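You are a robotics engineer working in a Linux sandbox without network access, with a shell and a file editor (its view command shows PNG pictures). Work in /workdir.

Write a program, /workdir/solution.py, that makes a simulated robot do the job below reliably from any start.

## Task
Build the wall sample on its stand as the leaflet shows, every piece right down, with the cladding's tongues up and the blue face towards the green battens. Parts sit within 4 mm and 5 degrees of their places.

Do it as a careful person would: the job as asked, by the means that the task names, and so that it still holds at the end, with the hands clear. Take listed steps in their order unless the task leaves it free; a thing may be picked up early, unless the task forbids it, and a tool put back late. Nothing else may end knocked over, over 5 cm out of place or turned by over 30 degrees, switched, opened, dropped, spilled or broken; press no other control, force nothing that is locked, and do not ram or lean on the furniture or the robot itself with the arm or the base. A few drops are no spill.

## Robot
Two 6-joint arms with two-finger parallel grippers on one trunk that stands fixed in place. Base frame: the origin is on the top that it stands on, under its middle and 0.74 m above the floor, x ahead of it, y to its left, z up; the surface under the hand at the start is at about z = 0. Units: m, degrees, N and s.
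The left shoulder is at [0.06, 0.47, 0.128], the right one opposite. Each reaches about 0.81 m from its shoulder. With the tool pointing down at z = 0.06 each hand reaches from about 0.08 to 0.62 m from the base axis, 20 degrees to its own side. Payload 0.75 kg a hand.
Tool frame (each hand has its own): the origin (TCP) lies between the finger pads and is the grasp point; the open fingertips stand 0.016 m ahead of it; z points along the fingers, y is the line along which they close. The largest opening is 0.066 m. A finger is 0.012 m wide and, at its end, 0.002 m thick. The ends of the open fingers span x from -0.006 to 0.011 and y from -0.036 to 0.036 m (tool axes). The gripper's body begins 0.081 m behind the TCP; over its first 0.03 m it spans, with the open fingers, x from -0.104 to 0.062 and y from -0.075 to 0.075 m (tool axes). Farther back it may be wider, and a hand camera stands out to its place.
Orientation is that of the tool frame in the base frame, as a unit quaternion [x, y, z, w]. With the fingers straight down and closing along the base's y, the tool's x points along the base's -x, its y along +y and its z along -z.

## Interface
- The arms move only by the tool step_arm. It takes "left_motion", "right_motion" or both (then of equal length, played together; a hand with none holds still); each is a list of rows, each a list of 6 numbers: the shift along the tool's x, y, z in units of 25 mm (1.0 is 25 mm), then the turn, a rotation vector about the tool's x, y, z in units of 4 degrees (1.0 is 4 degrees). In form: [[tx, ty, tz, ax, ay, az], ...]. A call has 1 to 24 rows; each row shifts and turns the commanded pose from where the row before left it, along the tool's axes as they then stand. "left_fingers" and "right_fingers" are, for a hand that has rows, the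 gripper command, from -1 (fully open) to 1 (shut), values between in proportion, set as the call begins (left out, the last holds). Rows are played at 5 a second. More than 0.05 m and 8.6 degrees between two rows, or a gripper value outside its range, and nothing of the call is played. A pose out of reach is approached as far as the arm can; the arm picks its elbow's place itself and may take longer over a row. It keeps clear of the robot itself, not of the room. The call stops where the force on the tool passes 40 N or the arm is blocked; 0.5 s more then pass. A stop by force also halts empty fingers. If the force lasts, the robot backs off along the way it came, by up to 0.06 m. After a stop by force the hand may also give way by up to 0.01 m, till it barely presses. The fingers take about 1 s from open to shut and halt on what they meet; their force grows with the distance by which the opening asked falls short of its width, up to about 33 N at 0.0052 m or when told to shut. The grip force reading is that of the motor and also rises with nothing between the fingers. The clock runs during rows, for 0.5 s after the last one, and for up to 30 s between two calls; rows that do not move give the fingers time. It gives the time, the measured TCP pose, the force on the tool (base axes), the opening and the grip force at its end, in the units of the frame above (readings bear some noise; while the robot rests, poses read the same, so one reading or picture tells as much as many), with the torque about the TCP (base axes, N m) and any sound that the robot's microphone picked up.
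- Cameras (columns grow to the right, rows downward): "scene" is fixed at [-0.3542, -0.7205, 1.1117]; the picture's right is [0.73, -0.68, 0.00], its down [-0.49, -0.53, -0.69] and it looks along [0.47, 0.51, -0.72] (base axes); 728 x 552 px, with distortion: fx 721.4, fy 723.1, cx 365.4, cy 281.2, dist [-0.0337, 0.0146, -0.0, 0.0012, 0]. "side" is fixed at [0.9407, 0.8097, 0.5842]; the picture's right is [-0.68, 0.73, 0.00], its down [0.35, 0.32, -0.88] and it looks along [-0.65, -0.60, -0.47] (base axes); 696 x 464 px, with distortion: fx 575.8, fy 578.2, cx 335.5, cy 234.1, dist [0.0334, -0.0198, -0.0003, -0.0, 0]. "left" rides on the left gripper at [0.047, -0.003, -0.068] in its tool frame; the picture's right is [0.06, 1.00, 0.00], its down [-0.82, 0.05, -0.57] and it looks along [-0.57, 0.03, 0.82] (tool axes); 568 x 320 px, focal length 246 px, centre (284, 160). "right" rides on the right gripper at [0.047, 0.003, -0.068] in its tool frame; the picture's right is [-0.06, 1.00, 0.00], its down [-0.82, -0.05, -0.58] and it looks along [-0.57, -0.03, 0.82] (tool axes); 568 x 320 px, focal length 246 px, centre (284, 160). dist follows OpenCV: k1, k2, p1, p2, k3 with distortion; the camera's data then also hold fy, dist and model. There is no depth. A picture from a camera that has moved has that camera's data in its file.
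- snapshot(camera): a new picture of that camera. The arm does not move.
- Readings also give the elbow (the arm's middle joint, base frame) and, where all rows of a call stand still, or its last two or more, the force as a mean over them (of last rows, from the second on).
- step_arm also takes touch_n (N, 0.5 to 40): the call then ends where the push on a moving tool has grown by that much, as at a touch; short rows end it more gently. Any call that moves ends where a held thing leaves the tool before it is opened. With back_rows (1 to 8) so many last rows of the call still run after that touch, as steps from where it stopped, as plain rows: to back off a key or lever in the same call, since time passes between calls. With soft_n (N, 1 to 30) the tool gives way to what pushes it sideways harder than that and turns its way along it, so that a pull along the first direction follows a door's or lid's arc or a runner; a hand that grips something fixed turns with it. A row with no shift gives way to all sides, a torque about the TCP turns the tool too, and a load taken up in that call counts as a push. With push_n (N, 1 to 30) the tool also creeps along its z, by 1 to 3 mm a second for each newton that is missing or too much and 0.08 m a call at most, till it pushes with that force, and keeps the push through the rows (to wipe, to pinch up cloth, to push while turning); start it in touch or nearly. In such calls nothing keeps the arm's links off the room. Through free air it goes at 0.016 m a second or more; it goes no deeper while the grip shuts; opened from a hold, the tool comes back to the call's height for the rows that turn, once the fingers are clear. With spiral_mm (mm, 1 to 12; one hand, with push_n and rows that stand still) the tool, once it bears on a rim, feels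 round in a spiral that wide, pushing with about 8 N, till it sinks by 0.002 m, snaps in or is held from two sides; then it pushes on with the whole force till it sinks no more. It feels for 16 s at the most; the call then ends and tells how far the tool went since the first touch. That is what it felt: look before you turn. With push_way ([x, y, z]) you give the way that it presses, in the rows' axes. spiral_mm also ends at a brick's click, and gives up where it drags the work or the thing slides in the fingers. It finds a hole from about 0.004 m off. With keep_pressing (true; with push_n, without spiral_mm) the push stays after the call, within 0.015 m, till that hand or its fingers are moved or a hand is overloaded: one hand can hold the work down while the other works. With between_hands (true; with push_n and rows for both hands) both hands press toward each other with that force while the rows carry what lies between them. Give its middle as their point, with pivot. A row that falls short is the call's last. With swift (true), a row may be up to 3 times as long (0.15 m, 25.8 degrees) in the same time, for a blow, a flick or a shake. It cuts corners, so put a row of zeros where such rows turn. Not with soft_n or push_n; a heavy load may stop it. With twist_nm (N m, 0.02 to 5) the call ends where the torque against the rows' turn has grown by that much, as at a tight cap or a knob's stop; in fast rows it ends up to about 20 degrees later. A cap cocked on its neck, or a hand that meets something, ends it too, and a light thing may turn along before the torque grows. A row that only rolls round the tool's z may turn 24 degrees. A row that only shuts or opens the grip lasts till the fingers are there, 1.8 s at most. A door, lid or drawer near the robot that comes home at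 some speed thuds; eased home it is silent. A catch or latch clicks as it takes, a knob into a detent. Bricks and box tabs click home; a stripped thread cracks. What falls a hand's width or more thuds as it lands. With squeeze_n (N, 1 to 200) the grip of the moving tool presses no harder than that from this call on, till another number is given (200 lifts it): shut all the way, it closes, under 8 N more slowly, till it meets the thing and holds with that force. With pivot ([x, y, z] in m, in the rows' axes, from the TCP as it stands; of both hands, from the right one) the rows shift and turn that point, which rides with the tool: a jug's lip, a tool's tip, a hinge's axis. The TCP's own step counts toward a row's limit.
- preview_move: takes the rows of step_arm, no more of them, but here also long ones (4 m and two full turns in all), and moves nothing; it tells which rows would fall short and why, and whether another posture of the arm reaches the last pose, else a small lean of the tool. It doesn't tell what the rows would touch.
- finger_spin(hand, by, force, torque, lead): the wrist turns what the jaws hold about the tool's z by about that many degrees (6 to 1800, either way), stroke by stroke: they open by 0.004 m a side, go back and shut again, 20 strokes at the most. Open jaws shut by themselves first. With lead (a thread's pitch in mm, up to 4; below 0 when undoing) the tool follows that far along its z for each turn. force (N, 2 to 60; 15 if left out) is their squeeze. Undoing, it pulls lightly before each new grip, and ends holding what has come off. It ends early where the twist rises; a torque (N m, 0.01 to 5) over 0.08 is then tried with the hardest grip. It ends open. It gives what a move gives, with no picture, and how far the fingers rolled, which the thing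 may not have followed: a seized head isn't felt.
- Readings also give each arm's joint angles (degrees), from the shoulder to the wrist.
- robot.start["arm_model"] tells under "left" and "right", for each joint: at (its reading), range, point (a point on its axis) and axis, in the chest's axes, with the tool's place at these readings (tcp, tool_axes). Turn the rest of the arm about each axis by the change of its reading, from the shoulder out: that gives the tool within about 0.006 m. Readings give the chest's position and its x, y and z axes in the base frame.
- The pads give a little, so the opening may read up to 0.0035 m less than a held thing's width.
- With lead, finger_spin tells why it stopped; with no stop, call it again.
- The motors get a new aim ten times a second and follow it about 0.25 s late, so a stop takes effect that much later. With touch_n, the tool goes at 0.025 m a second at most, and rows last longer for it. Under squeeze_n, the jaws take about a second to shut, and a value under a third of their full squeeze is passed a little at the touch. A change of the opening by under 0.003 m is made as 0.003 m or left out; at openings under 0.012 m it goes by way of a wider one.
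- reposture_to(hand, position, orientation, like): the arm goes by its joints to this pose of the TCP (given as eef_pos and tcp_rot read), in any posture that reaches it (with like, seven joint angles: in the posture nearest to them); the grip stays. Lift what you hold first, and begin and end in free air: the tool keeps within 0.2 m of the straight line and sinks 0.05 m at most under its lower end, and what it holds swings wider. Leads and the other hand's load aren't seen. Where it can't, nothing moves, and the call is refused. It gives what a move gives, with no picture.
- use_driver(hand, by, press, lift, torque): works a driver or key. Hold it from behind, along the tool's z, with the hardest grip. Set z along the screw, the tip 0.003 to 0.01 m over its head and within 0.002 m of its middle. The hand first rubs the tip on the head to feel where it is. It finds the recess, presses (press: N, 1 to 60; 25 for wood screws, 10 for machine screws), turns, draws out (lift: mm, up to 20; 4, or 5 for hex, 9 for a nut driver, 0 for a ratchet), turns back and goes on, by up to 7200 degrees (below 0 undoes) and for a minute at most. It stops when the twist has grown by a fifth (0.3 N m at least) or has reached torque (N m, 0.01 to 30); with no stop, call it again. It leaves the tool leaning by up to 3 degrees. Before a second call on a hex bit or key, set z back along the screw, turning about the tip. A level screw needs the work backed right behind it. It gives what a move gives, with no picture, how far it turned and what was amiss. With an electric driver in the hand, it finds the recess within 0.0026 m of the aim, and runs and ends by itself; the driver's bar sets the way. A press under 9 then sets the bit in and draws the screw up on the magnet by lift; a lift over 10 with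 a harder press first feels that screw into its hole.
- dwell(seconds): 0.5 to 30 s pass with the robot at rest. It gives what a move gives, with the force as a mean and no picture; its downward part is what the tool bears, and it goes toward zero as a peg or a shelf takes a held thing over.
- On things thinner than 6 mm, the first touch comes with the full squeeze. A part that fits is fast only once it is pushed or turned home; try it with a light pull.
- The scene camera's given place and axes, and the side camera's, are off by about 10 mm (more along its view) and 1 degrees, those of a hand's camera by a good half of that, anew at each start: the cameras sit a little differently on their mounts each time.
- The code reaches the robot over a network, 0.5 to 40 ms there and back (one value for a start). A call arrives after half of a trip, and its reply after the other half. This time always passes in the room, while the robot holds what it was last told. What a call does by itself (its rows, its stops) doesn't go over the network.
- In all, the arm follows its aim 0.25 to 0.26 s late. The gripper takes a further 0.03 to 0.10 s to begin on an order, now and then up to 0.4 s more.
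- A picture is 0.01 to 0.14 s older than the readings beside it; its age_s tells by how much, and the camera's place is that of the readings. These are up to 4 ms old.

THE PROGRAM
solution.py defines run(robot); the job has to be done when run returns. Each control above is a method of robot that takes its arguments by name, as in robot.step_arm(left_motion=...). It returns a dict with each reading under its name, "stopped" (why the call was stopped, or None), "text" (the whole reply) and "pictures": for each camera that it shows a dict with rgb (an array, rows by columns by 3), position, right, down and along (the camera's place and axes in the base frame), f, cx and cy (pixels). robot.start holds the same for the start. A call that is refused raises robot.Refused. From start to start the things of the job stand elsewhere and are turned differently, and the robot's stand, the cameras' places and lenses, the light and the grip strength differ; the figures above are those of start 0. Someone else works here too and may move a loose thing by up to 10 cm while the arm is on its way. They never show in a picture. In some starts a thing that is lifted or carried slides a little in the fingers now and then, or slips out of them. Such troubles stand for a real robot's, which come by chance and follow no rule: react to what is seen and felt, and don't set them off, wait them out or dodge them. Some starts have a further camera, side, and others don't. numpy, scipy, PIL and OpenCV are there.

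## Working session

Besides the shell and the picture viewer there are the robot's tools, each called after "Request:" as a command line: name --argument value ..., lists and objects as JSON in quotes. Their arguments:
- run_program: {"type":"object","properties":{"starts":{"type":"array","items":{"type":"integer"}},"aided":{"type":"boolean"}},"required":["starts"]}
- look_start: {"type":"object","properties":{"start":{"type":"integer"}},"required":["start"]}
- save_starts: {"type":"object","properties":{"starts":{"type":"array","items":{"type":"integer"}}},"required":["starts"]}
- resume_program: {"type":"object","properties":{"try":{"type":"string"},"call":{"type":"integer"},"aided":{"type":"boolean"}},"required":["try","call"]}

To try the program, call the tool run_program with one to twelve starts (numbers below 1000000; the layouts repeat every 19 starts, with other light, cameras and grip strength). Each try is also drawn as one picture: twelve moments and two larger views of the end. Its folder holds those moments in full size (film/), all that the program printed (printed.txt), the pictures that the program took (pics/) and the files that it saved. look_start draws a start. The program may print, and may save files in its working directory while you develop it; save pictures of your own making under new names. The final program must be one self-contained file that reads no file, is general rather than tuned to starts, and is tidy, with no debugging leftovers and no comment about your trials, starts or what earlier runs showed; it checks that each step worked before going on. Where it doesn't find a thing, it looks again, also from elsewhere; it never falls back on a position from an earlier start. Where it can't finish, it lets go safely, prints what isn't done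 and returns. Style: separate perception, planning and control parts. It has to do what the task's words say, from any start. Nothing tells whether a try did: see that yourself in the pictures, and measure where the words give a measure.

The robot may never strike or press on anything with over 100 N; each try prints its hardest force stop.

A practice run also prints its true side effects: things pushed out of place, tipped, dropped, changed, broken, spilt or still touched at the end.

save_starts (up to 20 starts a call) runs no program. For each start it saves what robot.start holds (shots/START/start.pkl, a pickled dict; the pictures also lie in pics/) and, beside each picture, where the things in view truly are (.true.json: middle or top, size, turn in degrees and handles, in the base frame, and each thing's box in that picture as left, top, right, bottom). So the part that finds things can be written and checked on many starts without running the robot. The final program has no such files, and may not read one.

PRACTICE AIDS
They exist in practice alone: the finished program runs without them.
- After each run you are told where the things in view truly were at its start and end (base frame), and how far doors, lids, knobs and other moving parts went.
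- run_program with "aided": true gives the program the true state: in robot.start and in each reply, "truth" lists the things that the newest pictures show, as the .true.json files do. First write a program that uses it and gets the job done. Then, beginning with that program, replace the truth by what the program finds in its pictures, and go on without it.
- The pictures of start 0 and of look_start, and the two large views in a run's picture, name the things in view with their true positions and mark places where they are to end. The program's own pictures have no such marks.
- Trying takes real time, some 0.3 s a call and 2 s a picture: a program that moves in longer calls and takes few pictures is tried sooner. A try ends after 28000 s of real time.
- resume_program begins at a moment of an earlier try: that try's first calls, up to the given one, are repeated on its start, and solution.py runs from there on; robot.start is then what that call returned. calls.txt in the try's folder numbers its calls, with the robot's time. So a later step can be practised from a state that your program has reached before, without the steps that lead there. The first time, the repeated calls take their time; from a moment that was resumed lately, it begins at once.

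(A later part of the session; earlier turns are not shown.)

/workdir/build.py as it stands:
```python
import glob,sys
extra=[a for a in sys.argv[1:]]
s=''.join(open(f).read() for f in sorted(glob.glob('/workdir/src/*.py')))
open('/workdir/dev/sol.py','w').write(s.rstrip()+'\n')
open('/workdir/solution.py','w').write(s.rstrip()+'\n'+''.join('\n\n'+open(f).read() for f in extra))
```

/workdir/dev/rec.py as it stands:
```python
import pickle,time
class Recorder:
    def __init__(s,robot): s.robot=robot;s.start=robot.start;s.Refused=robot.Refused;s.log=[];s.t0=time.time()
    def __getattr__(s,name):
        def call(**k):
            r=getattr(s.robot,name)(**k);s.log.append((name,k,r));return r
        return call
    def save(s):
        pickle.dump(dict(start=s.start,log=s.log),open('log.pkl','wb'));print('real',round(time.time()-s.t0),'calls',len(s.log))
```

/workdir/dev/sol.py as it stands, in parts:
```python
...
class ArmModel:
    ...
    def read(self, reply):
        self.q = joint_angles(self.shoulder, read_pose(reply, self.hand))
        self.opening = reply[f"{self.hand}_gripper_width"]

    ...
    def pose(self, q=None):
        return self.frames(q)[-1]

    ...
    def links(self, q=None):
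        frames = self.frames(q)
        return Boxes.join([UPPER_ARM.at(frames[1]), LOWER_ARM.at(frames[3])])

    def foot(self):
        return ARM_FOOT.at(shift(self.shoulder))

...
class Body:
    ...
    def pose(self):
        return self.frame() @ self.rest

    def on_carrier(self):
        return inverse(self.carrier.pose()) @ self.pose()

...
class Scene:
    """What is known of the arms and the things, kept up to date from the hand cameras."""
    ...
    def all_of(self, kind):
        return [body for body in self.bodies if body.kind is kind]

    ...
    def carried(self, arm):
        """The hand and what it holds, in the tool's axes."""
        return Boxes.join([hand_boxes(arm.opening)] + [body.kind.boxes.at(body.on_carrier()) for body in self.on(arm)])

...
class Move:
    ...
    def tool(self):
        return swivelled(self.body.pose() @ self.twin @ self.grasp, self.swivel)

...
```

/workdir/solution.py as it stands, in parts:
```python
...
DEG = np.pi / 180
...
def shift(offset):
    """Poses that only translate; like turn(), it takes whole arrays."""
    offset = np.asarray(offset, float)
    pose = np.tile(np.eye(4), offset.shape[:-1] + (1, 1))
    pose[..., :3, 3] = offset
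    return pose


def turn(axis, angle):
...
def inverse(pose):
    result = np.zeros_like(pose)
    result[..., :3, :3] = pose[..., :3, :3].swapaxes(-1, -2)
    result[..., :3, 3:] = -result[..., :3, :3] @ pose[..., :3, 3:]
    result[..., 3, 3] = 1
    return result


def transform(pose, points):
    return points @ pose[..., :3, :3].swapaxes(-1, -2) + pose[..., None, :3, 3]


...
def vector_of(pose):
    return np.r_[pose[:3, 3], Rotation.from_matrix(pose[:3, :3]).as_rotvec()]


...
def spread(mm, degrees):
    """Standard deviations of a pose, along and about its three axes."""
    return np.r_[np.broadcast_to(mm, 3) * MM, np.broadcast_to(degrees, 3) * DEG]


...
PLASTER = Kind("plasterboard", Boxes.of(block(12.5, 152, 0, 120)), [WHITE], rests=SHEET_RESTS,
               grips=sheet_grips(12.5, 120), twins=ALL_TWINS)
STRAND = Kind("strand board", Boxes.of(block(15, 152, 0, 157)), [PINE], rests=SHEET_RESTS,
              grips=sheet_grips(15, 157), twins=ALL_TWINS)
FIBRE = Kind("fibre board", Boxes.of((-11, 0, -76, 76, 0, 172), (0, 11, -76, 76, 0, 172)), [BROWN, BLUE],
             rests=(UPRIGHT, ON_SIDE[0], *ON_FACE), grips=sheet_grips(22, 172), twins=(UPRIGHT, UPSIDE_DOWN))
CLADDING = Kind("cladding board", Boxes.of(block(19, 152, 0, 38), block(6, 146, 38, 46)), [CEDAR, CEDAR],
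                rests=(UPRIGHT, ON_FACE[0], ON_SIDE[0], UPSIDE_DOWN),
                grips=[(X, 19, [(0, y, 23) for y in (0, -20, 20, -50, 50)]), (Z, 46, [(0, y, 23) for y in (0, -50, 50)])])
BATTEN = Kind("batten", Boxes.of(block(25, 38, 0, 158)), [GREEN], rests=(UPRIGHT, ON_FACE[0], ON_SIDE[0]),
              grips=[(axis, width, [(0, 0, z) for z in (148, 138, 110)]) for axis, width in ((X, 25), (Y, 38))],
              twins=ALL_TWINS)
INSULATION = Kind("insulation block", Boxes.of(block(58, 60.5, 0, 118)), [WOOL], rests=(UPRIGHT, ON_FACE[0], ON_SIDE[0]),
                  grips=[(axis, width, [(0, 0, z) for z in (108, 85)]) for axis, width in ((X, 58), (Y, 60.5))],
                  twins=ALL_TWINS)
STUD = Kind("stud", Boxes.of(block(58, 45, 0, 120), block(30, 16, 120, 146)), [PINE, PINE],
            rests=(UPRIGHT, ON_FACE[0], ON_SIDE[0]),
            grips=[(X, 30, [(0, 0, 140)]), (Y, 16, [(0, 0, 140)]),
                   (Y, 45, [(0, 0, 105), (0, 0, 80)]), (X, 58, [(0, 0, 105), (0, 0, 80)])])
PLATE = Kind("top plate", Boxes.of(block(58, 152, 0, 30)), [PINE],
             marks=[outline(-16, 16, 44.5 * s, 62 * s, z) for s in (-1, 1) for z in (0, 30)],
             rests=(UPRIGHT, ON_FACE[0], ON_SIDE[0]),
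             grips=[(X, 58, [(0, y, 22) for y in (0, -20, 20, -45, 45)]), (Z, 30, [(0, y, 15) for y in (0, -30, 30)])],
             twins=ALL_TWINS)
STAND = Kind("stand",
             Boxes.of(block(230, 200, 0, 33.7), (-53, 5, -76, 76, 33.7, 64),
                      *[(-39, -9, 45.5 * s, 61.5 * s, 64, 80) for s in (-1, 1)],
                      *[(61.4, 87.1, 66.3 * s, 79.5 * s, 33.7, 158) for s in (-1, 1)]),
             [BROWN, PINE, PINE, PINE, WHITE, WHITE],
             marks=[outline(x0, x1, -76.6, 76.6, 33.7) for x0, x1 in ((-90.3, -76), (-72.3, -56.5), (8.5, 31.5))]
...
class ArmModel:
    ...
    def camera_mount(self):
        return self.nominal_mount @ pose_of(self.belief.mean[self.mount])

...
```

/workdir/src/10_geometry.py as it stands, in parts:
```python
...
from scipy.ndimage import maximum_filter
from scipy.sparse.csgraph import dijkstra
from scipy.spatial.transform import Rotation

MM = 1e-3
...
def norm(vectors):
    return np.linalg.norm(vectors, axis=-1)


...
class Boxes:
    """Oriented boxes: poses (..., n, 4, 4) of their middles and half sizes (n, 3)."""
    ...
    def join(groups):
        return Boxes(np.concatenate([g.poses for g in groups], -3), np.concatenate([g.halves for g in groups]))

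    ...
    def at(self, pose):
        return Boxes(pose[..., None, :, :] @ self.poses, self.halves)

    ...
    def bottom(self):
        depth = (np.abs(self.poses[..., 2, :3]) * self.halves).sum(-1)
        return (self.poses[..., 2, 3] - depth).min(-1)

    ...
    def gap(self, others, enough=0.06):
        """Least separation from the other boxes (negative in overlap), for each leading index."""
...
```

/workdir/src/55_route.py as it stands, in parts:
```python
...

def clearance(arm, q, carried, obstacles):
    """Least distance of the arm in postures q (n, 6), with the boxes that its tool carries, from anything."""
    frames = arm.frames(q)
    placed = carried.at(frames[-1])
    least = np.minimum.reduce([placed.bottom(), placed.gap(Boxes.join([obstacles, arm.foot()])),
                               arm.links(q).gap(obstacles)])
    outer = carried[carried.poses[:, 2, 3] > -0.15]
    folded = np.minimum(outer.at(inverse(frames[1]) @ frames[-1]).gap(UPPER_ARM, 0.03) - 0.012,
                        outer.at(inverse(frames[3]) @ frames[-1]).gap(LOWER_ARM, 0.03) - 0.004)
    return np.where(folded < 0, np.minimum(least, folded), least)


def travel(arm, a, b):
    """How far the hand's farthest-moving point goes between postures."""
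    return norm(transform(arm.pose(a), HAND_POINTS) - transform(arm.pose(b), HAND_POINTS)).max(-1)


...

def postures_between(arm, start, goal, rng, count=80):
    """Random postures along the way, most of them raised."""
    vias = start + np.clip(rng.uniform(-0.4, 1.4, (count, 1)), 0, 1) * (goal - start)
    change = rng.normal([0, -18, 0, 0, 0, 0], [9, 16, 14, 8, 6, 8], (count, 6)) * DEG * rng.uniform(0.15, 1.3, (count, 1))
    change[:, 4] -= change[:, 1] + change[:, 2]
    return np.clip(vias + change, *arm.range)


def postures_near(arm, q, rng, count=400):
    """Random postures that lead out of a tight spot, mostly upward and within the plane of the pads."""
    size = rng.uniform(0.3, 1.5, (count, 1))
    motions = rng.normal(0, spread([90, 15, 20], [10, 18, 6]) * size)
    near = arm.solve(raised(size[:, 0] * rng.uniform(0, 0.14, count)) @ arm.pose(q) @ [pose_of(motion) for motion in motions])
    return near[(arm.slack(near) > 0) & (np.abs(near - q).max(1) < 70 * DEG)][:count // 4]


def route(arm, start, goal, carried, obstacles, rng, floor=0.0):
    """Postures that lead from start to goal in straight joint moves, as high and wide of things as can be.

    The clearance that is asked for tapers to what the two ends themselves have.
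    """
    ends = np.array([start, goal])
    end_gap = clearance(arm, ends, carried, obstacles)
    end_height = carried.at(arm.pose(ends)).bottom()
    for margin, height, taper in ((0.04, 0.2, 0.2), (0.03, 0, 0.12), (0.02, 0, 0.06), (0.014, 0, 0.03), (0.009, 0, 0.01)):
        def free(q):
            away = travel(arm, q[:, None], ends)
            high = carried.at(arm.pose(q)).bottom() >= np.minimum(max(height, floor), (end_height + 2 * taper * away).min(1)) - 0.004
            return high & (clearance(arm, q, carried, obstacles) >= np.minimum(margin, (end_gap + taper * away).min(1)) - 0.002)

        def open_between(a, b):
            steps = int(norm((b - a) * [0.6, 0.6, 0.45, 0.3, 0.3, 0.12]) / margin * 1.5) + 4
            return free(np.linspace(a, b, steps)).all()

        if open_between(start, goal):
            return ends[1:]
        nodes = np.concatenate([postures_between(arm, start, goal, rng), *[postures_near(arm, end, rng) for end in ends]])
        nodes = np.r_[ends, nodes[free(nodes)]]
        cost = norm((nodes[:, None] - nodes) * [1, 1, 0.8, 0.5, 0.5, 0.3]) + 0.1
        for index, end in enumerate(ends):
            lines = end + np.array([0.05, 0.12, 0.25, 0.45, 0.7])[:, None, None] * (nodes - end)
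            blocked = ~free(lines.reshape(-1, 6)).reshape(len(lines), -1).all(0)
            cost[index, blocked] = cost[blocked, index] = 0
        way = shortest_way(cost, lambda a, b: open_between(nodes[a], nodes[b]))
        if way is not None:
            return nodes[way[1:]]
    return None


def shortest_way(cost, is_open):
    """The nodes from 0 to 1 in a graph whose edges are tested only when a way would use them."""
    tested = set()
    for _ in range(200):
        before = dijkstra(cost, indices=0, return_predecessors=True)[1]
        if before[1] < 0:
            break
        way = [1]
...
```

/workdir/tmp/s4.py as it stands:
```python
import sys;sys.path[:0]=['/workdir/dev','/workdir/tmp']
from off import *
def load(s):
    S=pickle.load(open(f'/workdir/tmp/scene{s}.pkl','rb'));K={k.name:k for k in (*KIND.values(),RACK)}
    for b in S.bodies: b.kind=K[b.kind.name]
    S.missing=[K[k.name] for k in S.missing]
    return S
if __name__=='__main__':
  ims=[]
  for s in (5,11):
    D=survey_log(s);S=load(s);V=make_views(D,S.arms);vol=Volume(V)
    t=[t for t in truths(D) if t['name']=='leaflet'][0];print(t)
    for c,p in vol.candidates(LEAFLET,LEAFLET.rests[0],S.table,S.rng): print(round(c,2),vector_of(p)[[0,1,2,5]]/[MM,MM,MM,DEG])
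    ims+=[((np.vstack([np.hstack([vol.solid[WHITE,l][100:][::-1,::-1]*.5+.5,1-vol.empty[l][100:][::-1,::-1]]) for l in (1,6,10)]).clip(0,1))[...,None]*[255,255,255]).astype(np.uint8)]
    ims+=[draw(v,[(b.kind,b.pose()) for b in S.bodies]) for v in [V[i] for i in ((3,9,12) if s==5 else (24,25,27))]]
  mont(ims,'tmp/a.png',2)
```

```bash
cd /workdir && python3 - <<'EOF'
p='/workdir/src/55_route.py'
s=open(p).read()
a=s.index('def route(')
new='''def route(arm, start, goal, carried, obstacles, rng, floor=0.0):
    """Postures that lead from start to goal in straight joint moves, as high and wide of things as can be.

    The clearance that is asked for tapers to what the two ends themselves have.
    """
    ends = np.array([start, goal])
    end_gap = clearance(arm, ends, carried, obstacles)
    end_height = carried.at(arm.pose(ends)).bottom()
    for margin, height, taper, rounds in ((0.04, 0.2, 0.2, 3), (0.028, 0, 0.1, 10), (0.018, 0, 0.05, 25), (0.01, 0, 0.02, 50)):
        def free(q):
            away = travel(arm, q[:, None], ends)
            high = carried.at(arm.pose(q)).bottom() >= np.minimum(max(height, floor), (end_height + 2 * taper * away).min(1)) - 0.004
            return high & (clearance(arm, q, carried, obstacles, margin) >= np.minimum(margin, (end_gap + taper * away).min(1)) - 0.002)

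        def is_open(a, b):
            line = np.linspace(a, b, int(sweep(a, b) / margin * 1.5) + 4)
            return free(line[2::5]).all() and free(line).all()

        def targets():
            q = np.concatenate([postures_between(arm, start, goal, rng), *[postures_near(arm, end, rng) for end in ends]])
            return rng.permutation(q[free(q)])[:10]

        path = ends if is_open(start, goal) else join_trees(ends, targets, free, is_open, margin, rounds)
        if path is not None:
            return shortened(path, is_open)
    return None


def sweep(a, b):
    """A bound on how far the arm or its load moves between postures."""
    return norm((b - a) * [0.6, 0.6, 0.5, 0.35, 0.35, 0.15])


def join_trees(ends, targets, free, is_open, spacing, rounds):
    """Grows a tree of free postures from each end, towards random targets and each other, until they meet."""
    trees = [[[end]] for end in ends]  # each node is kept as the way that leads to it
    for _ in range(rounds):
        aims = targets()
        for tree, other in (trees, trees[::-1]):
            nodes, goals = np.array([way[-1] for way in tree]), np.r_[aims, [way[-1] for way in other[-3:]]]
            parents = sweep(nodes[:, None], goals).argmin(0)
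            reach = np.minimum(1, 10 * spacing / (sweep(nodes[parents], goals) + 1e-9))[:, None]
            lines = nodes[parents] + np.linspace(0.1, 1, 10)[:, None, None] * reach * (goals - nodes[parents])
            steps = np.logical_and.accumulate(free(lines.reshape(-1, 6)).reshape(10, -1)).sum(0)
            tree += [tree[parent] + [lines[count - 1 - (count < 10), i]] for i, (parent, count) in enumerate(zip(parents, steps)) if count > 1]
        apart = sweep(np.array([way[-1] for way in trees[0]])[:, None], np.array([way[-1] for way in trees[1]]))
        for pair in np.argsort(apart, axis=None)[np.random.default_rng(apart.size).permutation(min(apart.size, 40))[:6]]:
            out, back = (tree[i] for tree, i in zip(trees, np.unravel_index(pair, apart.shape)))
            if is_open(out[-1], back[-1]):
                return np.array(out + back[::-1])
    return None


def shortened(path, is_open):
    """The corners of a path that cannot be cut, and its end."""
    corners = [0]
    while corners[-1] < len(path) - 1:
        here = corners[-1]
        corners.append(next(i for i in range(len(path) - 1, here, -1) if i == here + 1 or is_open(path[here], path[i])))
    return path[corners[1:]]


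'''
s=s[:a]+new
s=s.replace('def clearance(arm, q, carried, obstacles):','def clearance(arm, q, carried, obstacles, enough=0.06):')
s=s.replace('''placed.gap(Boxes.join([obstacles, arm.foot()])),
                               arm.links(q).gap(obstacles)])''','''placed.gap(Boxes.join([obstacles, arm.foot()]), enough),
                               arm.links(q).gap(obstacles, enough)])''')
s=s.replace('rng, count=80)','rng, count=16)').replace('rng, count=400)','rng, count=40)')
s=s.replace('''join_trees(ends, targets, free, is_open, margin, rounds)''','''join_trees(ends, targets, free, is_open, margin, rounds, rng)''').replace('spacing, rounds):','spacing, rounds, rng):')
s=s.replace('np.argsort(apart, axis=None)[np.random.default_rng(apart.size).permutation(min(apart.size, 40))[:6]]','rng.permutation(np.argsort(apart, axis=None)[:40])[:6]')
open(p,'w').write(s)
p='/workdir/src/10_geometry.py'
s=open(p).read()
s=s.replace('from scipy.sparse.csgraph import dijkstra\n','')
open(p,'w').write(s)
EOF
cat > tmp/r1.py <<'EOF'
from s4 import *
for f in sorted(glob.glob('/workdir/tmp/route_*.pkl')):
    arm,a,b,c,o=pickle.load(open(f,'rb'));E=np.array([a,b]);print(f,clearance(arm,E,c,o)/MM,end=' ')
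    for seed in range(4):
        t=time.time();p=route(arm,a,b,c,o,np.random.default_rng(seed))
        if p is None: print('NONE',round(time.time()-t),end=' | ');continue
        P=np.array([a,*p]);g=clearance(arm,np.concatenate([np.linspace(u,v,40) for u,v in zip(P,P[1:])]),c,o)
        print(len(p),f'len {sweep(P[1:],P[:-1]).sum()/sweep(a,b):.1f} gap {g.min()/MM:.0f} {time.time()-t:.1f}s',end=' | ')
    print()
EOF
python3 tmp/r1.py
```

```text
/workdir/tmp/route_16_140.pkl [33.19 24.  ] 2 len 1.3 gap 24 0.3s | 3 len 1.8 gap 24 0.1s | 3 len 1.5 gap 24 0.2s | 2 len 1.3 gap 24 0.2s | 
/workdir/tmp/route_16_220.pkl [30.83 20.  ] 3 len 1.4 gap 20 0.9s | 3 len 1.8 gap 20 0.2s | 3 len 1.5 gap 20 0.8s | 3 len 1.3 gap 20 0.9s | 
/workdir/tmp/route_16_248.pkl [32.66 23.  ] 4 len 1.6 gap 23 1.3s | 5 len 1.5 gap 22 1.3s | 4 len 1.4 gap 23 0.7s | 5 len 1.5 gap 23 1.2s | 
/workdir/tmp/route_3_10.pkl [31.81 23.15] 4 len 4.0 gap 23 0.4s | 4 len 3.9 gap 20 0.4s | 6 len 3.9 gap 23 1.1s | 4 len 2.5 gap 23 0.9s | 
```

```bash
cd /workdir && python3 - <<'EOF'
p='/workdir/src/55_route.py'
s=open(p).read()
a=s.index('def shortened(')
s=s[:a]+'''def shortened(path, is_open):
    """The path with its corners cut wherever that is free."""
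    path = np.concatenate([np.linspace(a, b, int(sweep(a, b) / 0.12) + 2)[:-1] for a, b in zip(path, path[1:])] + [path[-1:]])
    corners = [0]
    while corners[-1] < len(path) - 1:
        here = corners[-1]
        corners.append(next(i for i in range(len(path) - 1, here, -1) if i == here + 1 or is_open(path[here], path[i])))
    return path[corners]


'''
s=s.replace('''        path = ends if is_open(start, goal) else join_trees(ends, targets, free, is_open, margin, rounds, rng)
        if path is not None:
            return shortened(path, is_open)
''','''        if is_open(start, goal):
            return ends[1:]
        path = join_trees(ends, targets, free, is_open, margin, rounds, rng)
        if path is not None:
            for _ in range(4):
                path = shortened(path[::-1], is_open)
            return path[1:]
''')
open(p,'w').write(s)
EOF
python3 tmp/r1.py; df -h /workdir | tail -1; du -sh runs; rm -f tmp/ims.pkl tmp/col.pkl; ls runs/012_start*/ | head -20; python3 -c "
import pickle
D=pickle.load(open('/workdir/shots/0/start.pkl','rb'));print(D.keys())
import json;print(json.load(open('/workdir/shots/0/pics/'+[f for f in __import__('os').listdir('/workdir/shots/0/pics') if 'scene' in f and 'true' in f][0])))" | cut -c1-2500
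```

```text
/workdir/tmp/route_16_140.pkl [33.19 24.  ] 2 len 1.3 gap 24 0.3s | 3 len 1.2 gap 24 0.3s | 3 len 1.2 gap 24 0.4s | 2 len 1.3 gap 24 0.2s | 
/workdir/tmp/route_16_220.pkl [30.83 20.  ] 3 len 1.3 gap 20 0.9s | 3 len 1.5 gap 20 0.4s | 3 len 1.3 gap 20 0.9s | 3 len 1.3 gap 20 1.0s | 
/workdir/tmp/route_16_248.pkl [32.66 23.  ] 4 len 1.5 gap 23 1.3s | 4 len 1.4 gap 23 1.5s | 4 len 1.3 gap 23 0.9s | 6 len 1.4 gap 23 1.8s | 
/workdir/tmp/route_3_10.pkl [31.81 23.15] 3 len 2.5 gap 23 0.5s | 4 len 2.1 gap 23 0.5s | 3 len 2.7 gap 23 1.2s | 3 len 2.2 gap 23 1.1s | 
/dev/vda        252G  2.5G   79G   4% /
742M	runs
runs/012_start11/:
calls.txt
film
film.png
log.pkl
pics
printed.txt
solution.py

runs/012_start12/:
calls.txt
film
film.png
log.pkl
pics
printed.txt
solution.py

runs/012_start13/:
calls.txt
dict_keys(['stopped', 'text', 't', 'left_eef_pos', 'left_tcp_rot', 'left_force', 'left_wrist_torque', 'left_gripper_width', 'left_grip_force', 'left_joint angles', 'left_elbow', 'right_eef_pos', 'right_tcp_rot', 'right_force', 'right_wrist_torque', 'right_gripper_width', 'right_grip_force', 'right_joint angles', 'right_elbow', 'chest position', 'chest axes', 'pictures', 'arm_model'])
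{'time_s': 0.0, 'things': [{'name': 'sample stand', 'centre': [0.201, 0.095, 0.079], 'size': [0.23, 0.2, 0.158], 'yaw': 174.0, 'tilt': 0, 'foot_top_z': [0.0, 0.158], 'box': [210, 252, 359, 374]}, {'name': 'plasterboard piece', 'centre': [0.285, 0.37, 0.066], 'size': [0.012, 0.152, 0.12], 'yaw': -90.0, 'tilt': 0, 'foot_top_z': [0.006, 0.126], 'box': [201, 197, 220, 241]}, {'name': 'strand board piece', 'centre': [0.285, 0.42, 0.085], 'size': [0.015, 0.152, 0.157], 'yaw': -90.0, 'tilt': 8, 'foot_top_z': [0.006, 0.163], 'box': [188, 151, 250, 229]}, {'name': 'fibre board piece', 'centre': [0.285, 0.31, 0.092], 'size': [0.022, 0.152, 0.172], 'yaw': -90.0, 'tilt': 0, 'foot_top_z': [0.006, 0.178], 'box': [213, 165, 283, 254]}, {'name': 'treated batten', 'centre': [0.218, 0.622, 0.013], 'size': [0.025, 0.038, 0.158], 'yaw': -132.0, 'tilt': 90, 'foot_top_z': [0.0, 0.025], 'box': [140, 167, 169, 215]}, {'name': 'tenoned stud', 'centre': [0.357, -0.105, 0.074], 'size': [0.058, 0.045, 0.148], 'yaw': 32.0, 'tilt': 0, 'foot_top_z': [0.0, 0.148], 'box': [393, 274, 424, 343]}, {'name': 'treated batten', 'centre': [0.333, 0.554, 0.079], 'size': [0.025, 0.038, 0.158], 'yaw': 23.0, 'tilt': 0, 'foot_top_z': [0.0, 0.158], 'box': [190, 128, 216, 175]}, {'name': 'tenoned stud', 'centre': [0.425, -0.188, 0.074], 'size': [0.058, 0.045, 0.148], 'yaw': -4.0, 'tilt': 0, 'foot_top_z': [0.0, 0.148], 'box': [442, 280, 486, 349]}, {'name': 'insulation block', 'centre': [0.566, -0.269, 0.06], 'size': [0.058, 0.061, 0.119], 'yaw': 7.0, 'tilt': 0, 'foot_top_z': [0.0, 0.119], 'box': [515, 267, 563, 328]}, {'name': 'top plate', 'centre': [0.206, -0.324, 0.015], 'size': [0.058, 0.152, 0.03], 'yaw': -170.0, 'tilt': 0, 'foot_top_z': [0.0, 0.03], 'box': [392, 401, 483, 467]}, {'name': 'cladding board', 'centre':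 [0.219, -0.143, 0.023], 'size': [0.019, 0.152, 0.046], 'yaw': -2.0, 'tilt': 0, 'foot_top_z': [0.0, 0.046], 'box': [341, 340, 403, 406]}, {'name': 'cladding board', 'centre': [0.438, 0.11, 0.023], 'size': [0.019, 0.152, 0.046], 'yaw': 78.0, 'tilt': 0, 'foot_top_z': [0.0, 0.046], 'box': [331, 230, 395, 271]}, {'name': 'cladding board', 'centre': [0.431, -0.017, 0.023], 'size': [0.019, 0.152, 0.046], 'yaw': -79.0, 'tilt': 0, 'foot_top_z': [0.0, 0.046], 'box': [378, 254, 426, 311]}]}
```

```bash
cd /workdir && cat > dev/x_trace.py <<'EOF'
# ---- development tracing (not part of the program) ----
def _instrument():
    import pickle,time,os,functools,traceback
    np.set_printoptions(suppress=True,precision=1,linewidth=220)
    os.makedirs('st',exist_ok=True);F=open('trace.txt','w',buffering=1);S=dict(n=0,pic=0,t0=time.time(),truth={},reply={},depth=0,scene=None)
    NAME={STAND:'sample stand',PLASTER:'plasterboard piece',STRAND:'strand board piece',FIBRE:'fibre board piece',BATTEN:'treated batten',STUD:'tenoned stud',INSULATION:'insulation block',PLATE:'top plate',CLADDING:'cladding board'}
    U=spread(1,1)
    def log(*a): F.write(f"{S['n']:4d} {time.time()-S['t0']:4.0f} "+' '*S['depth']+' '.join(map(str,a))+'\n')
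    class Robot:
        def __init__(s,r): s.r=r;s.start=r.start;s.Refused=r.Refused
        def __getattr__(s,name):
            def call(**k):
                r=getattr(s.r,name)(**k);S['n']+=1
                if name=='snapshot': S['truth']=r.get('truth',[]);S['picture']=r['pictures'][k['camera']]
                else:
                    S['reply']=r
                    if r['stopped']: log('STOPPED',r['stopped'])
                return r
            return call
    def true_of(body):
        T=[t for t in S['truth'] if t['name']==NAME.get(body.kind)];st=[t for t in S['truth'] if t['name']=='sample stand'];sb=S['scene'].all_of(STAND)
        if st and sb: S['C']=sb[0].pose()@inverse(shift([*st[0]['centre'][:2],0])@turn(Z,st[0]['yaw']*DEG))
        if not T or 'C' not in S or body.kind is STAND: return ''
        p=inverse(S['C'])@body.pose();c=transform(p,np.array([[0,0,body.kind.height/2]]))[0];t=min(T,key=lambda t:norm(c-t['centre']))
        e=(c-t['centre'])/MM
        if sb: e=e@(inverse(S['C'])@sb[0].pose())[:3,:3]
        return f"err{e} yaw{(np.arctan2(p[1,0],p[0,0])/DEG-t['yaw']+90)%180-90:.1f} tilt {np.arccos(abs(p[2,2]).clip(0,1))/DEG:.1f}/{t['tilt']}"
    def wrap(cls,name,before=None,after=None):
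        f=getattr(cls,name)
        @functools.wraps(f)
        def g(*a,**k):
            if before: log(name,before(*a,**k))
            S['depth']+=bool(before)
            try: r=f(*a,**k)
            except Exception as e: log(name,'raised',repr(e));raise
            finally: S['depth']-=bool(before)
            if after:
                t=after(r,*a,**k)
                if t: log(name,'->',t)
            return r
        setattr(cls,name,g)
    def mv(m): return 'None' if m is None else f"{m.body.kind.name} {m.arm.hand} w{m.width/MM:.0f} lean{np.arccos(-m.tool()[2,2])/DEG:.0f} cost{m.cost:.0f} at{m.tool()[:3,3]/MM} grasp{m.grasp[:3,3]/MM} {'' if m.spot is None else 'spot'+str(m.spot[:3,3]/MM)}"
    def followed(r,d,path,pace=0,touching=False):
        a=d.arm;e=vector_of(inverse(a.pose(path[-1]))@a.pose());e=(a.pose()[:3,3]-a.pose(path[-1])[:3,3])/MM
        return f"{a.hand[0]}{'T' if touching else ' '} n{len(path)} e{e} dq{((a.q-path[-1])/DEG*10).round().astype(int)} F{np.round(S['reply'][a.hand+'_force']).astype(int)}"+(f" q{(a.q/DEG).round().astype(int)} play{(d.play/DEG*100).round().astype(int)}" if pace>.02 else '')
    wrap(Drive,'follow',None,followed)
    wrap(Drive,'fingers',None,lambda r,d,o:f'{o/MM:.1f} reads {d.arm.opening/MM:.1f} force {S["reply"][d.arm.hand+"_grip_force"]}')
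    wrap(Drive,'press',lambda *a:'')
    def pictured(v,k,arm):
        S['scene']=k.scene;p=dict(S['picture']);p['rgb']=cv2.imencode('.png',p['rgb'])[1]
        pickle.dump(dict(scene=k.scene,hand=arm.hand,picture=p,truth=S['truth']),open(f"st/{S['n']:04d}.pkl",'wb'))
    wrap(Skills,'picture',None,pictured)
    ob=Scene.observe;tr=Scene.track
    def track(s,view,body,extra=None):
        f=tr(s,view,body,extra);S.setdefault('fits',{}).setdefault(body,[]).append(f);return f
    def observe(s,view,bodies,may_move=False):
        S['fits']={};P={b:inverse(view.arm.pose(view.q)@view.arm.camera_mount())@b.pose() for b in bodies};r=ob(s,view,bodies,may_move)
        if may_move or len(s.missing)<3 and S['depth']>1:
            for b in r:
                d=vector_of(inverse(P[b])@inverse(view.camera)@b.pose())/U
                log(f" see {view.arm.hand[0]} {b.kind.name[:6]:6} n{S['fits'][b][0].count} q",'/'.join(f'{f.quality:.2f}' for f in S['fits'][b]),'d',d,true_of(b))
        return r
    Scene.observe=observe;Scene.track=track
    wrap(Scene,'search',lambda s,v:len(v),lambda r,s,v:f'missing {[k.name for k in s.missing]}')
    wrap(Scene,'lose',lambda s,b:b.kind.name)
    wrap(Scene,'likeliest',None,lambda r,s,v,k,p,m,*a:None if np.allclose(r,p) or not a else f'SWITCH {k.name} {vector_of(inverse(p)@r)/U}')
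    wrap(Scene,'find_released',lambda *a:'',lambda r,s,v,b,p:f'merit {r:.2f} off {vector_of(inverse(p)@b.pose())/U} {true_of(b)}')
    wrap(Planner,'next_move',None,lambda r,*a:mv(r))
    for n in ('take','set_down','insert','push_down','back_off','post_observer','let_go','tour'): wrap(Skills,n,lambda *a:'')
    wrap(Skills,'grip',None,lambda r,k,m:f"slid {vector_of(m.body.on_carrier()@m.grasp)/U}")
    wrap(Job,'seat',lambda j,b,p:b.kind.name,lambda r,*a:str(r))
    wrap(Job,'recover',lambda *a:'')
    global run,print
    plain,show=run,print
    def print(*a): log('PRINT',*a);show(*a)
    def run(robot):
        try: plain(Robot(robot))
        except Exception: print(traceback.format_exc()[-900:])
        show(f"calls {S['n']} real {time.time()-S['t0']:.0f} cpu {time.process_time():.0f} t {S['reply']['t']}")


_instrument()
EOF
python3 build.py dev/x_trace.py && python3 -c "
import ast;ast.parse(open('/workdir/solution.py').read())"
```

```text
(no output)
```

Request:
run_program --starts '[16,3]' --aided true

```text
start 16: the program ran to its end; ended at 12 s after 5 calls; force stops 0; side effects: none; picture: runs/013_start16/film.png
truly, at the start (base frame, m): sample stand middle [0.196, -0.022, 0.079], turned -76.0 degrees; plasterboard piece middle [0.285, 0.22, 0.066], turned -90.0 degrees; strand board piece middle [0.285, 0.28, 0.085], turned -90.0 degrees; fibre board piece middle [0.285, 0.16, 0.092], turned -90.0 degrees; treated batten middle [0.175, 0.327, 0.079], turned 4.0 degrees; tenoned stud middle [0.105, -0.272, 0.074], turned 51.0 degrees; treated batten middle [0.42, 0.33, 0.079], turned -19.0 degrees; tenoned stud middle [0.473, -0.072, 0.074], turned 9.0 degrees; insulation block middle [0.304, -0.319, 0.06], turned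 -82.0 degrees; top plate middle [0.279, -0.455, 0.015], turned 147.0 degrees; cladding board middle [0.249, -0.195, 0.023], turned -97.0 degrees; cladding board middle [0.24, -0.251, 0.023], turned -96.0 degrees; cladding board middle [0.411, -0.271, 0.023], turned -167.0 degrees; leaflet middle [0.651, -0.159, 0.133], turned -91.0 degrees
truly, at the end (base frame, m): sample stand middle [0.196, -0.022, 0.079], turned -76.0 degrees; plasterboard piece middle [0.285, 0.22, 0.066], turned -90.0 degrees; strand board piece middle [0.285, 0.28, 0.085], turned -90.0 degrees; fibre board piece middle [0.285, 0.16, 0.092], turned -90.0 degrees; treated batten middle [0.175, 0.327, 0.079], turned 4.0 degrees; tenoned stud middle [0.105, -0.272, 0.074], turned 51.0 degrees; treated batten middle [0.42, 0.33, 0.079], turned -19.0 degrees; tenoned stud middle [0.473, -0.072, 0.074], turned 9.0 degrees; insulation block middle [0.304, -0.319, 0.06], turned -82.0 degrees; top plate middle [0.279, -0.455, 0.015], turned 147.0 degrees; cladding board middle [0.249, -0.195, 0.023], turned -97.0 degrees; cladding board middle [0.24, -0.251, 0.023], turned -96.0 degrees; cladding board middle [0.411, -0.271, 0.023], turned -167.0 degrees
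         ~~~~~^^^^^^^^^^^^^^
  File "solution.py", line 1964, in run
    job.build()
    ~~~~~~~~~^^
  File "solution.py", line 1832, in build
    self.survey()
    ~~~~~~~~~~~^^
  File "solution.py", line 1848, in survey
    views = self.skills.tour(self.whole_table(scatter))
  File "solution.py", line 2004, in g
    try: r=f(*a,**k)
           ~^^^^^^^^
  File "solution.py", line 1645, in tour
    views.append(self.picture(arm))
                 ~~~~~~~~~~~~^^^^^
  File "solution.py", line 2008, in g
    t=after(r,*a,**k)
  File "solution.py", line 2021, in pictured
    pickle.dump(dict(scene=k.scene,hand=arm.hand,picture=p,truth=S['truth']),open(f"st/{S['n']:04d}.pkl",'wb'))
    ~~~~~~~~~~~^^^^^^^^^^^^^^^^^^^^^^^^^^^^^^^^^^^^^^^^^^^^^^^^^^^^^^^^^^^^^^^^^^^^^^^^^^^^^^^^^^^^^^^^^^^^^^^^
_pickle.PicklingError: Can't pickle <class '<run_path>.Scene'>: import of module '<run_path>' failed

calls 5 real 14 cpu 1 t 12.1

start 3: the program ran to its end; ended at 12 s after 5 calls; force stops 0; side effects: none; picture: runs/013_start3/film.png
truly, at the start (base frame, m): sample stand middle [0.242, 0.025, 0.079], turned -93.0 degrees; plasterboard piece middle [0.285, 0.27, 0.066], turned -90.0 degrees; strand board piece middle [0.285, 0.33, 0.085], turned -90.0 degrees; fibre board piece middle [0.285, 0.21, 0.092], turned -90.0 degrees; treated batten middle [0.338, 0.477, 0.028], turned 90.0 degrees; tenoned stud middle [0.427, -0.184, 0.074], turned 90.0 degrees; treated batten middle [0.476, 0.257, 0.079], turned 22.0 degrees; tenoned stud middle [0.392, -0.276, 0.074], turned -118.0 degrees; insulation block middle [0.518, -0.423, 0.06], turned 142.0 degrees; top plate middle [0.269, -0.328, 0.015], turned 31.0 degrees; cladding board middle [0.259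, -0.156, 0.023], turned -61.0 degrees; cladding board middle [0.074, -0.245, 0.023], turned -51.0 degrees; cladding board middle [0.401, -0.044, 0.023], turned 171.0 degrees; leaflet middle [0.618, 0.052, 0.133], turned -88.0 degrees
truly, at the end (base frame, m): sample stand middle [0.242, 0.025, 0.079], turned -93.0 degrees; plasterboard piece middle [0.285, 0.27, 0.066], turned -90.0 degrees; strand board piece middle [0.285, 0.33, 0.085], turned -90.0 degrees; fibre board piece middle [0.285, 0.21, 0.092], turned -90.0 degrees; treated batten middle [0.338, 0.477, 0.028], turned 90.0 degrees; tenoned stud middle [0.427, -0.184, 0.074], turned 90.0 degrees; treated batten middle [0.476, 0.257, 0.079], turned 22.0 degrees; tenoned stud middle [0.392, -0.276, 0.074], turned -118.0 degrees; insulation block middle [0.518, -0.423, 0.06], turned 142.0 degrees; top plate middle [0.269, -0.328, 0.015], turned 31.0 degrees; cladding board middle [0.259, -0.156, 0.023], turned -61.0 degrees; cladding board middle [0.074, -0.245, 0.023], turned -51.0 degrees; cladding board middle [0.401, -0.044, 0.023], turned 171.0 degrees
         ~~~~~^^^^^^^^^^^^^^
  File "solution.py", line 1964, in run
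    job.build()
    ~~~~~~~~~^^
  File "solution.py", line 1832, in build
    self.survey()
    ~~~~~~~~~~~^^
  File "solution.py", line 1848, in survey
    views = self.skills.tour(self.whole_table(scatter))
  File "solution.py", line 2004, in g
    try: r=f(*a,**k)
           ~^^^^^^^^
  File "solution.py", line 1645, in tour
    views.append(self.picture(arm))
                 ~~~~~~~~~~~~^^^^^
  File "solution.py", line 2008, in g
    t=after(r,*a,**k)
  File "solution.py", line 2021, in pictured
    pickle.dump(dict(scene=k.scene,hand=arm.hand,picture=p,truth=S['truth']),open(f"st/{S['n']:04d}.pkl",'wb'))
    ~~~~~~~~~~~^^^^^^^^^^^^^^^^^^^^^^^^^^^^^^^^^^^^^^^^^^^^^^^^^^^^^^^^^^^^^^^^^^^^^^^^^^^^^^^^^^^^^^^^^^^^^^^^
_pickle.PicklingError: Can't pickle <class '<run_path>.Scene'>: import of module '<run_path>' failed

calls 5 real 14 cpu 1 t 12.2
```

```bash
cd /workdir && python3 - <<'EOF'
p='/workdir/dev/x_trace.py'
s=open(p).read()
s=s.replace("    U=spread(1,1)\n","""    U=spread(1,1)
    import sys,types
    M=sys.modules['sol']=types.ModuleType('sol')
    for c in (Scene,Belief,ArmModel,Body,Kind,Boxes): c.__module__='sol';setattr(M,c.__name__,c)
""")
open(p,'w').write(s)
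EOF
python3 build.py dev/x_trace.py; wc -l src/*.py | tail -1
```

```text
 1968 total
```

Request:
run_program --starts '[16,3]' --aided true

```text
start 16: the program ran to its end; ended at 2151 s after 1678 calls; force stops 0; side effects: none; picture: runs/014_start16/film.png
truly, at the start (base frame, m): sample stand middle [0.196, -0.022, 0.079], turned -76.0 degrees; plasterboard piece middle [0.285, 0.22, 0.066], turned -90.0 degrees; strand board piece middle [0.285, 0.28, 0.085], turned -90.0 degrees; fibre board piece middle [0.285, 0.16, 0.092], turned -90.0 degrees; treated batten middle [0.175, 0.327, 0.079], turned 4.0 degrees; tenoned stud middle [0.105, -0.272, 0.074], turned 51.0 degrees; treated batten middle [0.42, 0.33, 0.079], turned -19.0 degrees; tenoned stud middle [0.473, -0.072, 0.074], turned 9.0 degrees; insulation block middle [0.304, -0.319, 0.06], turned -82.0 degrees; top plate middle [0.279, -0.455, 0.015], turned 147.0 degrees; cladding board middle [0.249, -0.195, 0.023], turned -97.0 degrees; cladding board middle [0.24, -0.251, 0.023], turned -96.0 degrees; cladding board middle [0.411, -0.271, 0.023], turned -167.0 degrees; leaflet middle [0.651, -0.159, 0.133], turned -91.0 degrees
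truly, at the end (base frame, m): sample stand middle [0.215, -0.054, 0.079], turned -72.0 degrees; plasterboard piece middle [0.19, 0.025, 0.072], turned -72.0 degrees; strand board piece middle [0.195, 0.008, 0.091], turned 108.0 degrees; fibre board piece middle [0.285, 0.16, 0.092], turned -90.0 degrees; treated batten middle [0.175, 0.327, 0.079], turned 4.0 degrees; tenoned stud middle [0.105, -0.272, 0.074], turned 51.0 degrees; treated batten middle [0.42, 0.33, 0.079], turned -19.0 degrees; tenoned stud middle [0.473, -0.072, 0.074], turned 9.0 degrees; insulation block middle [0.304, -0.319, 0.06], turned -82.0 degrees; top plate middle [0.279, -0.455, 0.015], turned 147.0 degrees; cladding board middle [0.239, -0.124, 0.057], turned 108.0 degrees; cladding board middle [0.239, -0.124, 0.097], turned -72.0 degrees; cladding board middle [0.437, -0.245, 0.023], turned -162.0 degrees
Trying the cladding board again: it does not go in.
Trying the cladding board again: it does not go in.
Trying the cladding board again: it does not go in.
Trying the cladding board again: it does not go in.
Trying the cladding board again: it does not go in.
Trying the cladding board again: it does not go in.
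Trying the cladding board again: it does not go in.
Trying the cladding board again: it does not go in.
Trying the cladding board again: it does not go in.
Trying the cladding board again: it does not go in.
Trying the cladding board again: it does not go in.
Not done, as the cladding board could not be fitted. Still to be fitted: cladding board, batten, batten, fibre board, insulation block, stud, stud, top plate.
calls 1678 real 3371 cpu 321 t 2150.6

start 3: the program ran to its end; ended at 1820 s after 1400 calls; force stops 0; side effects: none; picture: runs/014_start3/film.png
truly, at the start (base frame, m): sample stand middle [0.242, 0.025, 0.079], turned -93.0 degrees; plasterboard piece middle [0.285, 0.27, 0.066], turned -90.0 degrees; strand board piece middle [0.285, 0.33, 0.085], turned -90.0 degrees; fibre board piece middle [0.285, 0.21, 0.092], turned -90.0 degrees; treated batten middle [0.338, 0.477, 0.028], turned 90.0 degrees; tenoned stud middle [0.427, -0.184, 0.074], turned 90.0 degrees; treated batten middle [0.476, 0.257, 0.079], turned 22.0 degrees; tenoned stud middle [0.392, -0.276, 0.074], turned -118.0 degrees; insulation block middle [0.518, -0.423, 0.06], turned 142.0 degrees; top plate middle [0.269, -0.328, 0.015], turned 31.0 degrees; cladding board middle [0.259, -0.156, 0.023], turned -61.0 degrees; cladding board middle [0.074, -0.245, 0.023], turned -51.0 degrees; cladding board middle [0.401, -0.044, 0.023], turned 171.0 degrees; leaflet middle [0.618, 0.052, 0.133], turned -88.0 degrees
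truly, at the end (base frame, m): sample stand middle [0.245, 0.017, 0.079], turned -91.0 degrees; plasterboard piece middle [0.246, 0.1, 0.072], turned 89.0 degrees; strand board piece middle [0.246, 0.082, 0.091], turned -91.0 degrees; fibre board piece middle [0.285, 0.21, 0.092], turned -90.0 degrees; treated batten middle [0.338, 0.477, 0.028], turned 90.0 degrees; tenoned stud middle [0.427, -0.184, 0.074], turned 90.0 degrees; treated batten middle [0.476, 0.257, 0.079], turned 22.0 degrees; tenoned stud middle [0.392, -0.276, 0.074], turned -118.0 degrees; insulation block middle [0.518, -0.423, 0.06], turned 142.0 degrees; top plate middle [0.269, -0.328, 0.015], turned 31.0 degrees; cladding board middle [0.243, -0.057, 0.057], turned -91.0 degrees; cladding board middle [0.356, -0.531, 0.023], turned -117.0 degrees; cladding board middle [0.244, -0.057, 0.097], turned -91.0 degrees
Trying the cladding board again: it does not go in.
Trying the cladding board again: the right arm does not reach.
Trying the cladding board again: it does not go in.
Trying the cladding board again: it does not go in.
Trying the cladding board again: it does not go in.
Trying the cladding board again: it does not go in.
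Trying the cladding board again: it does not go in.
Trying the cladding board again: it does not go in.
Trying the cladding board again: it does not go in.
Not done, as the cladding board could not be fitted. Still to be fitted: cladding board, batten, batten, fibre board, insulation block, stud, stud, top plate.
calls 1400 real 2901 cpu 273 t 1819.5
```

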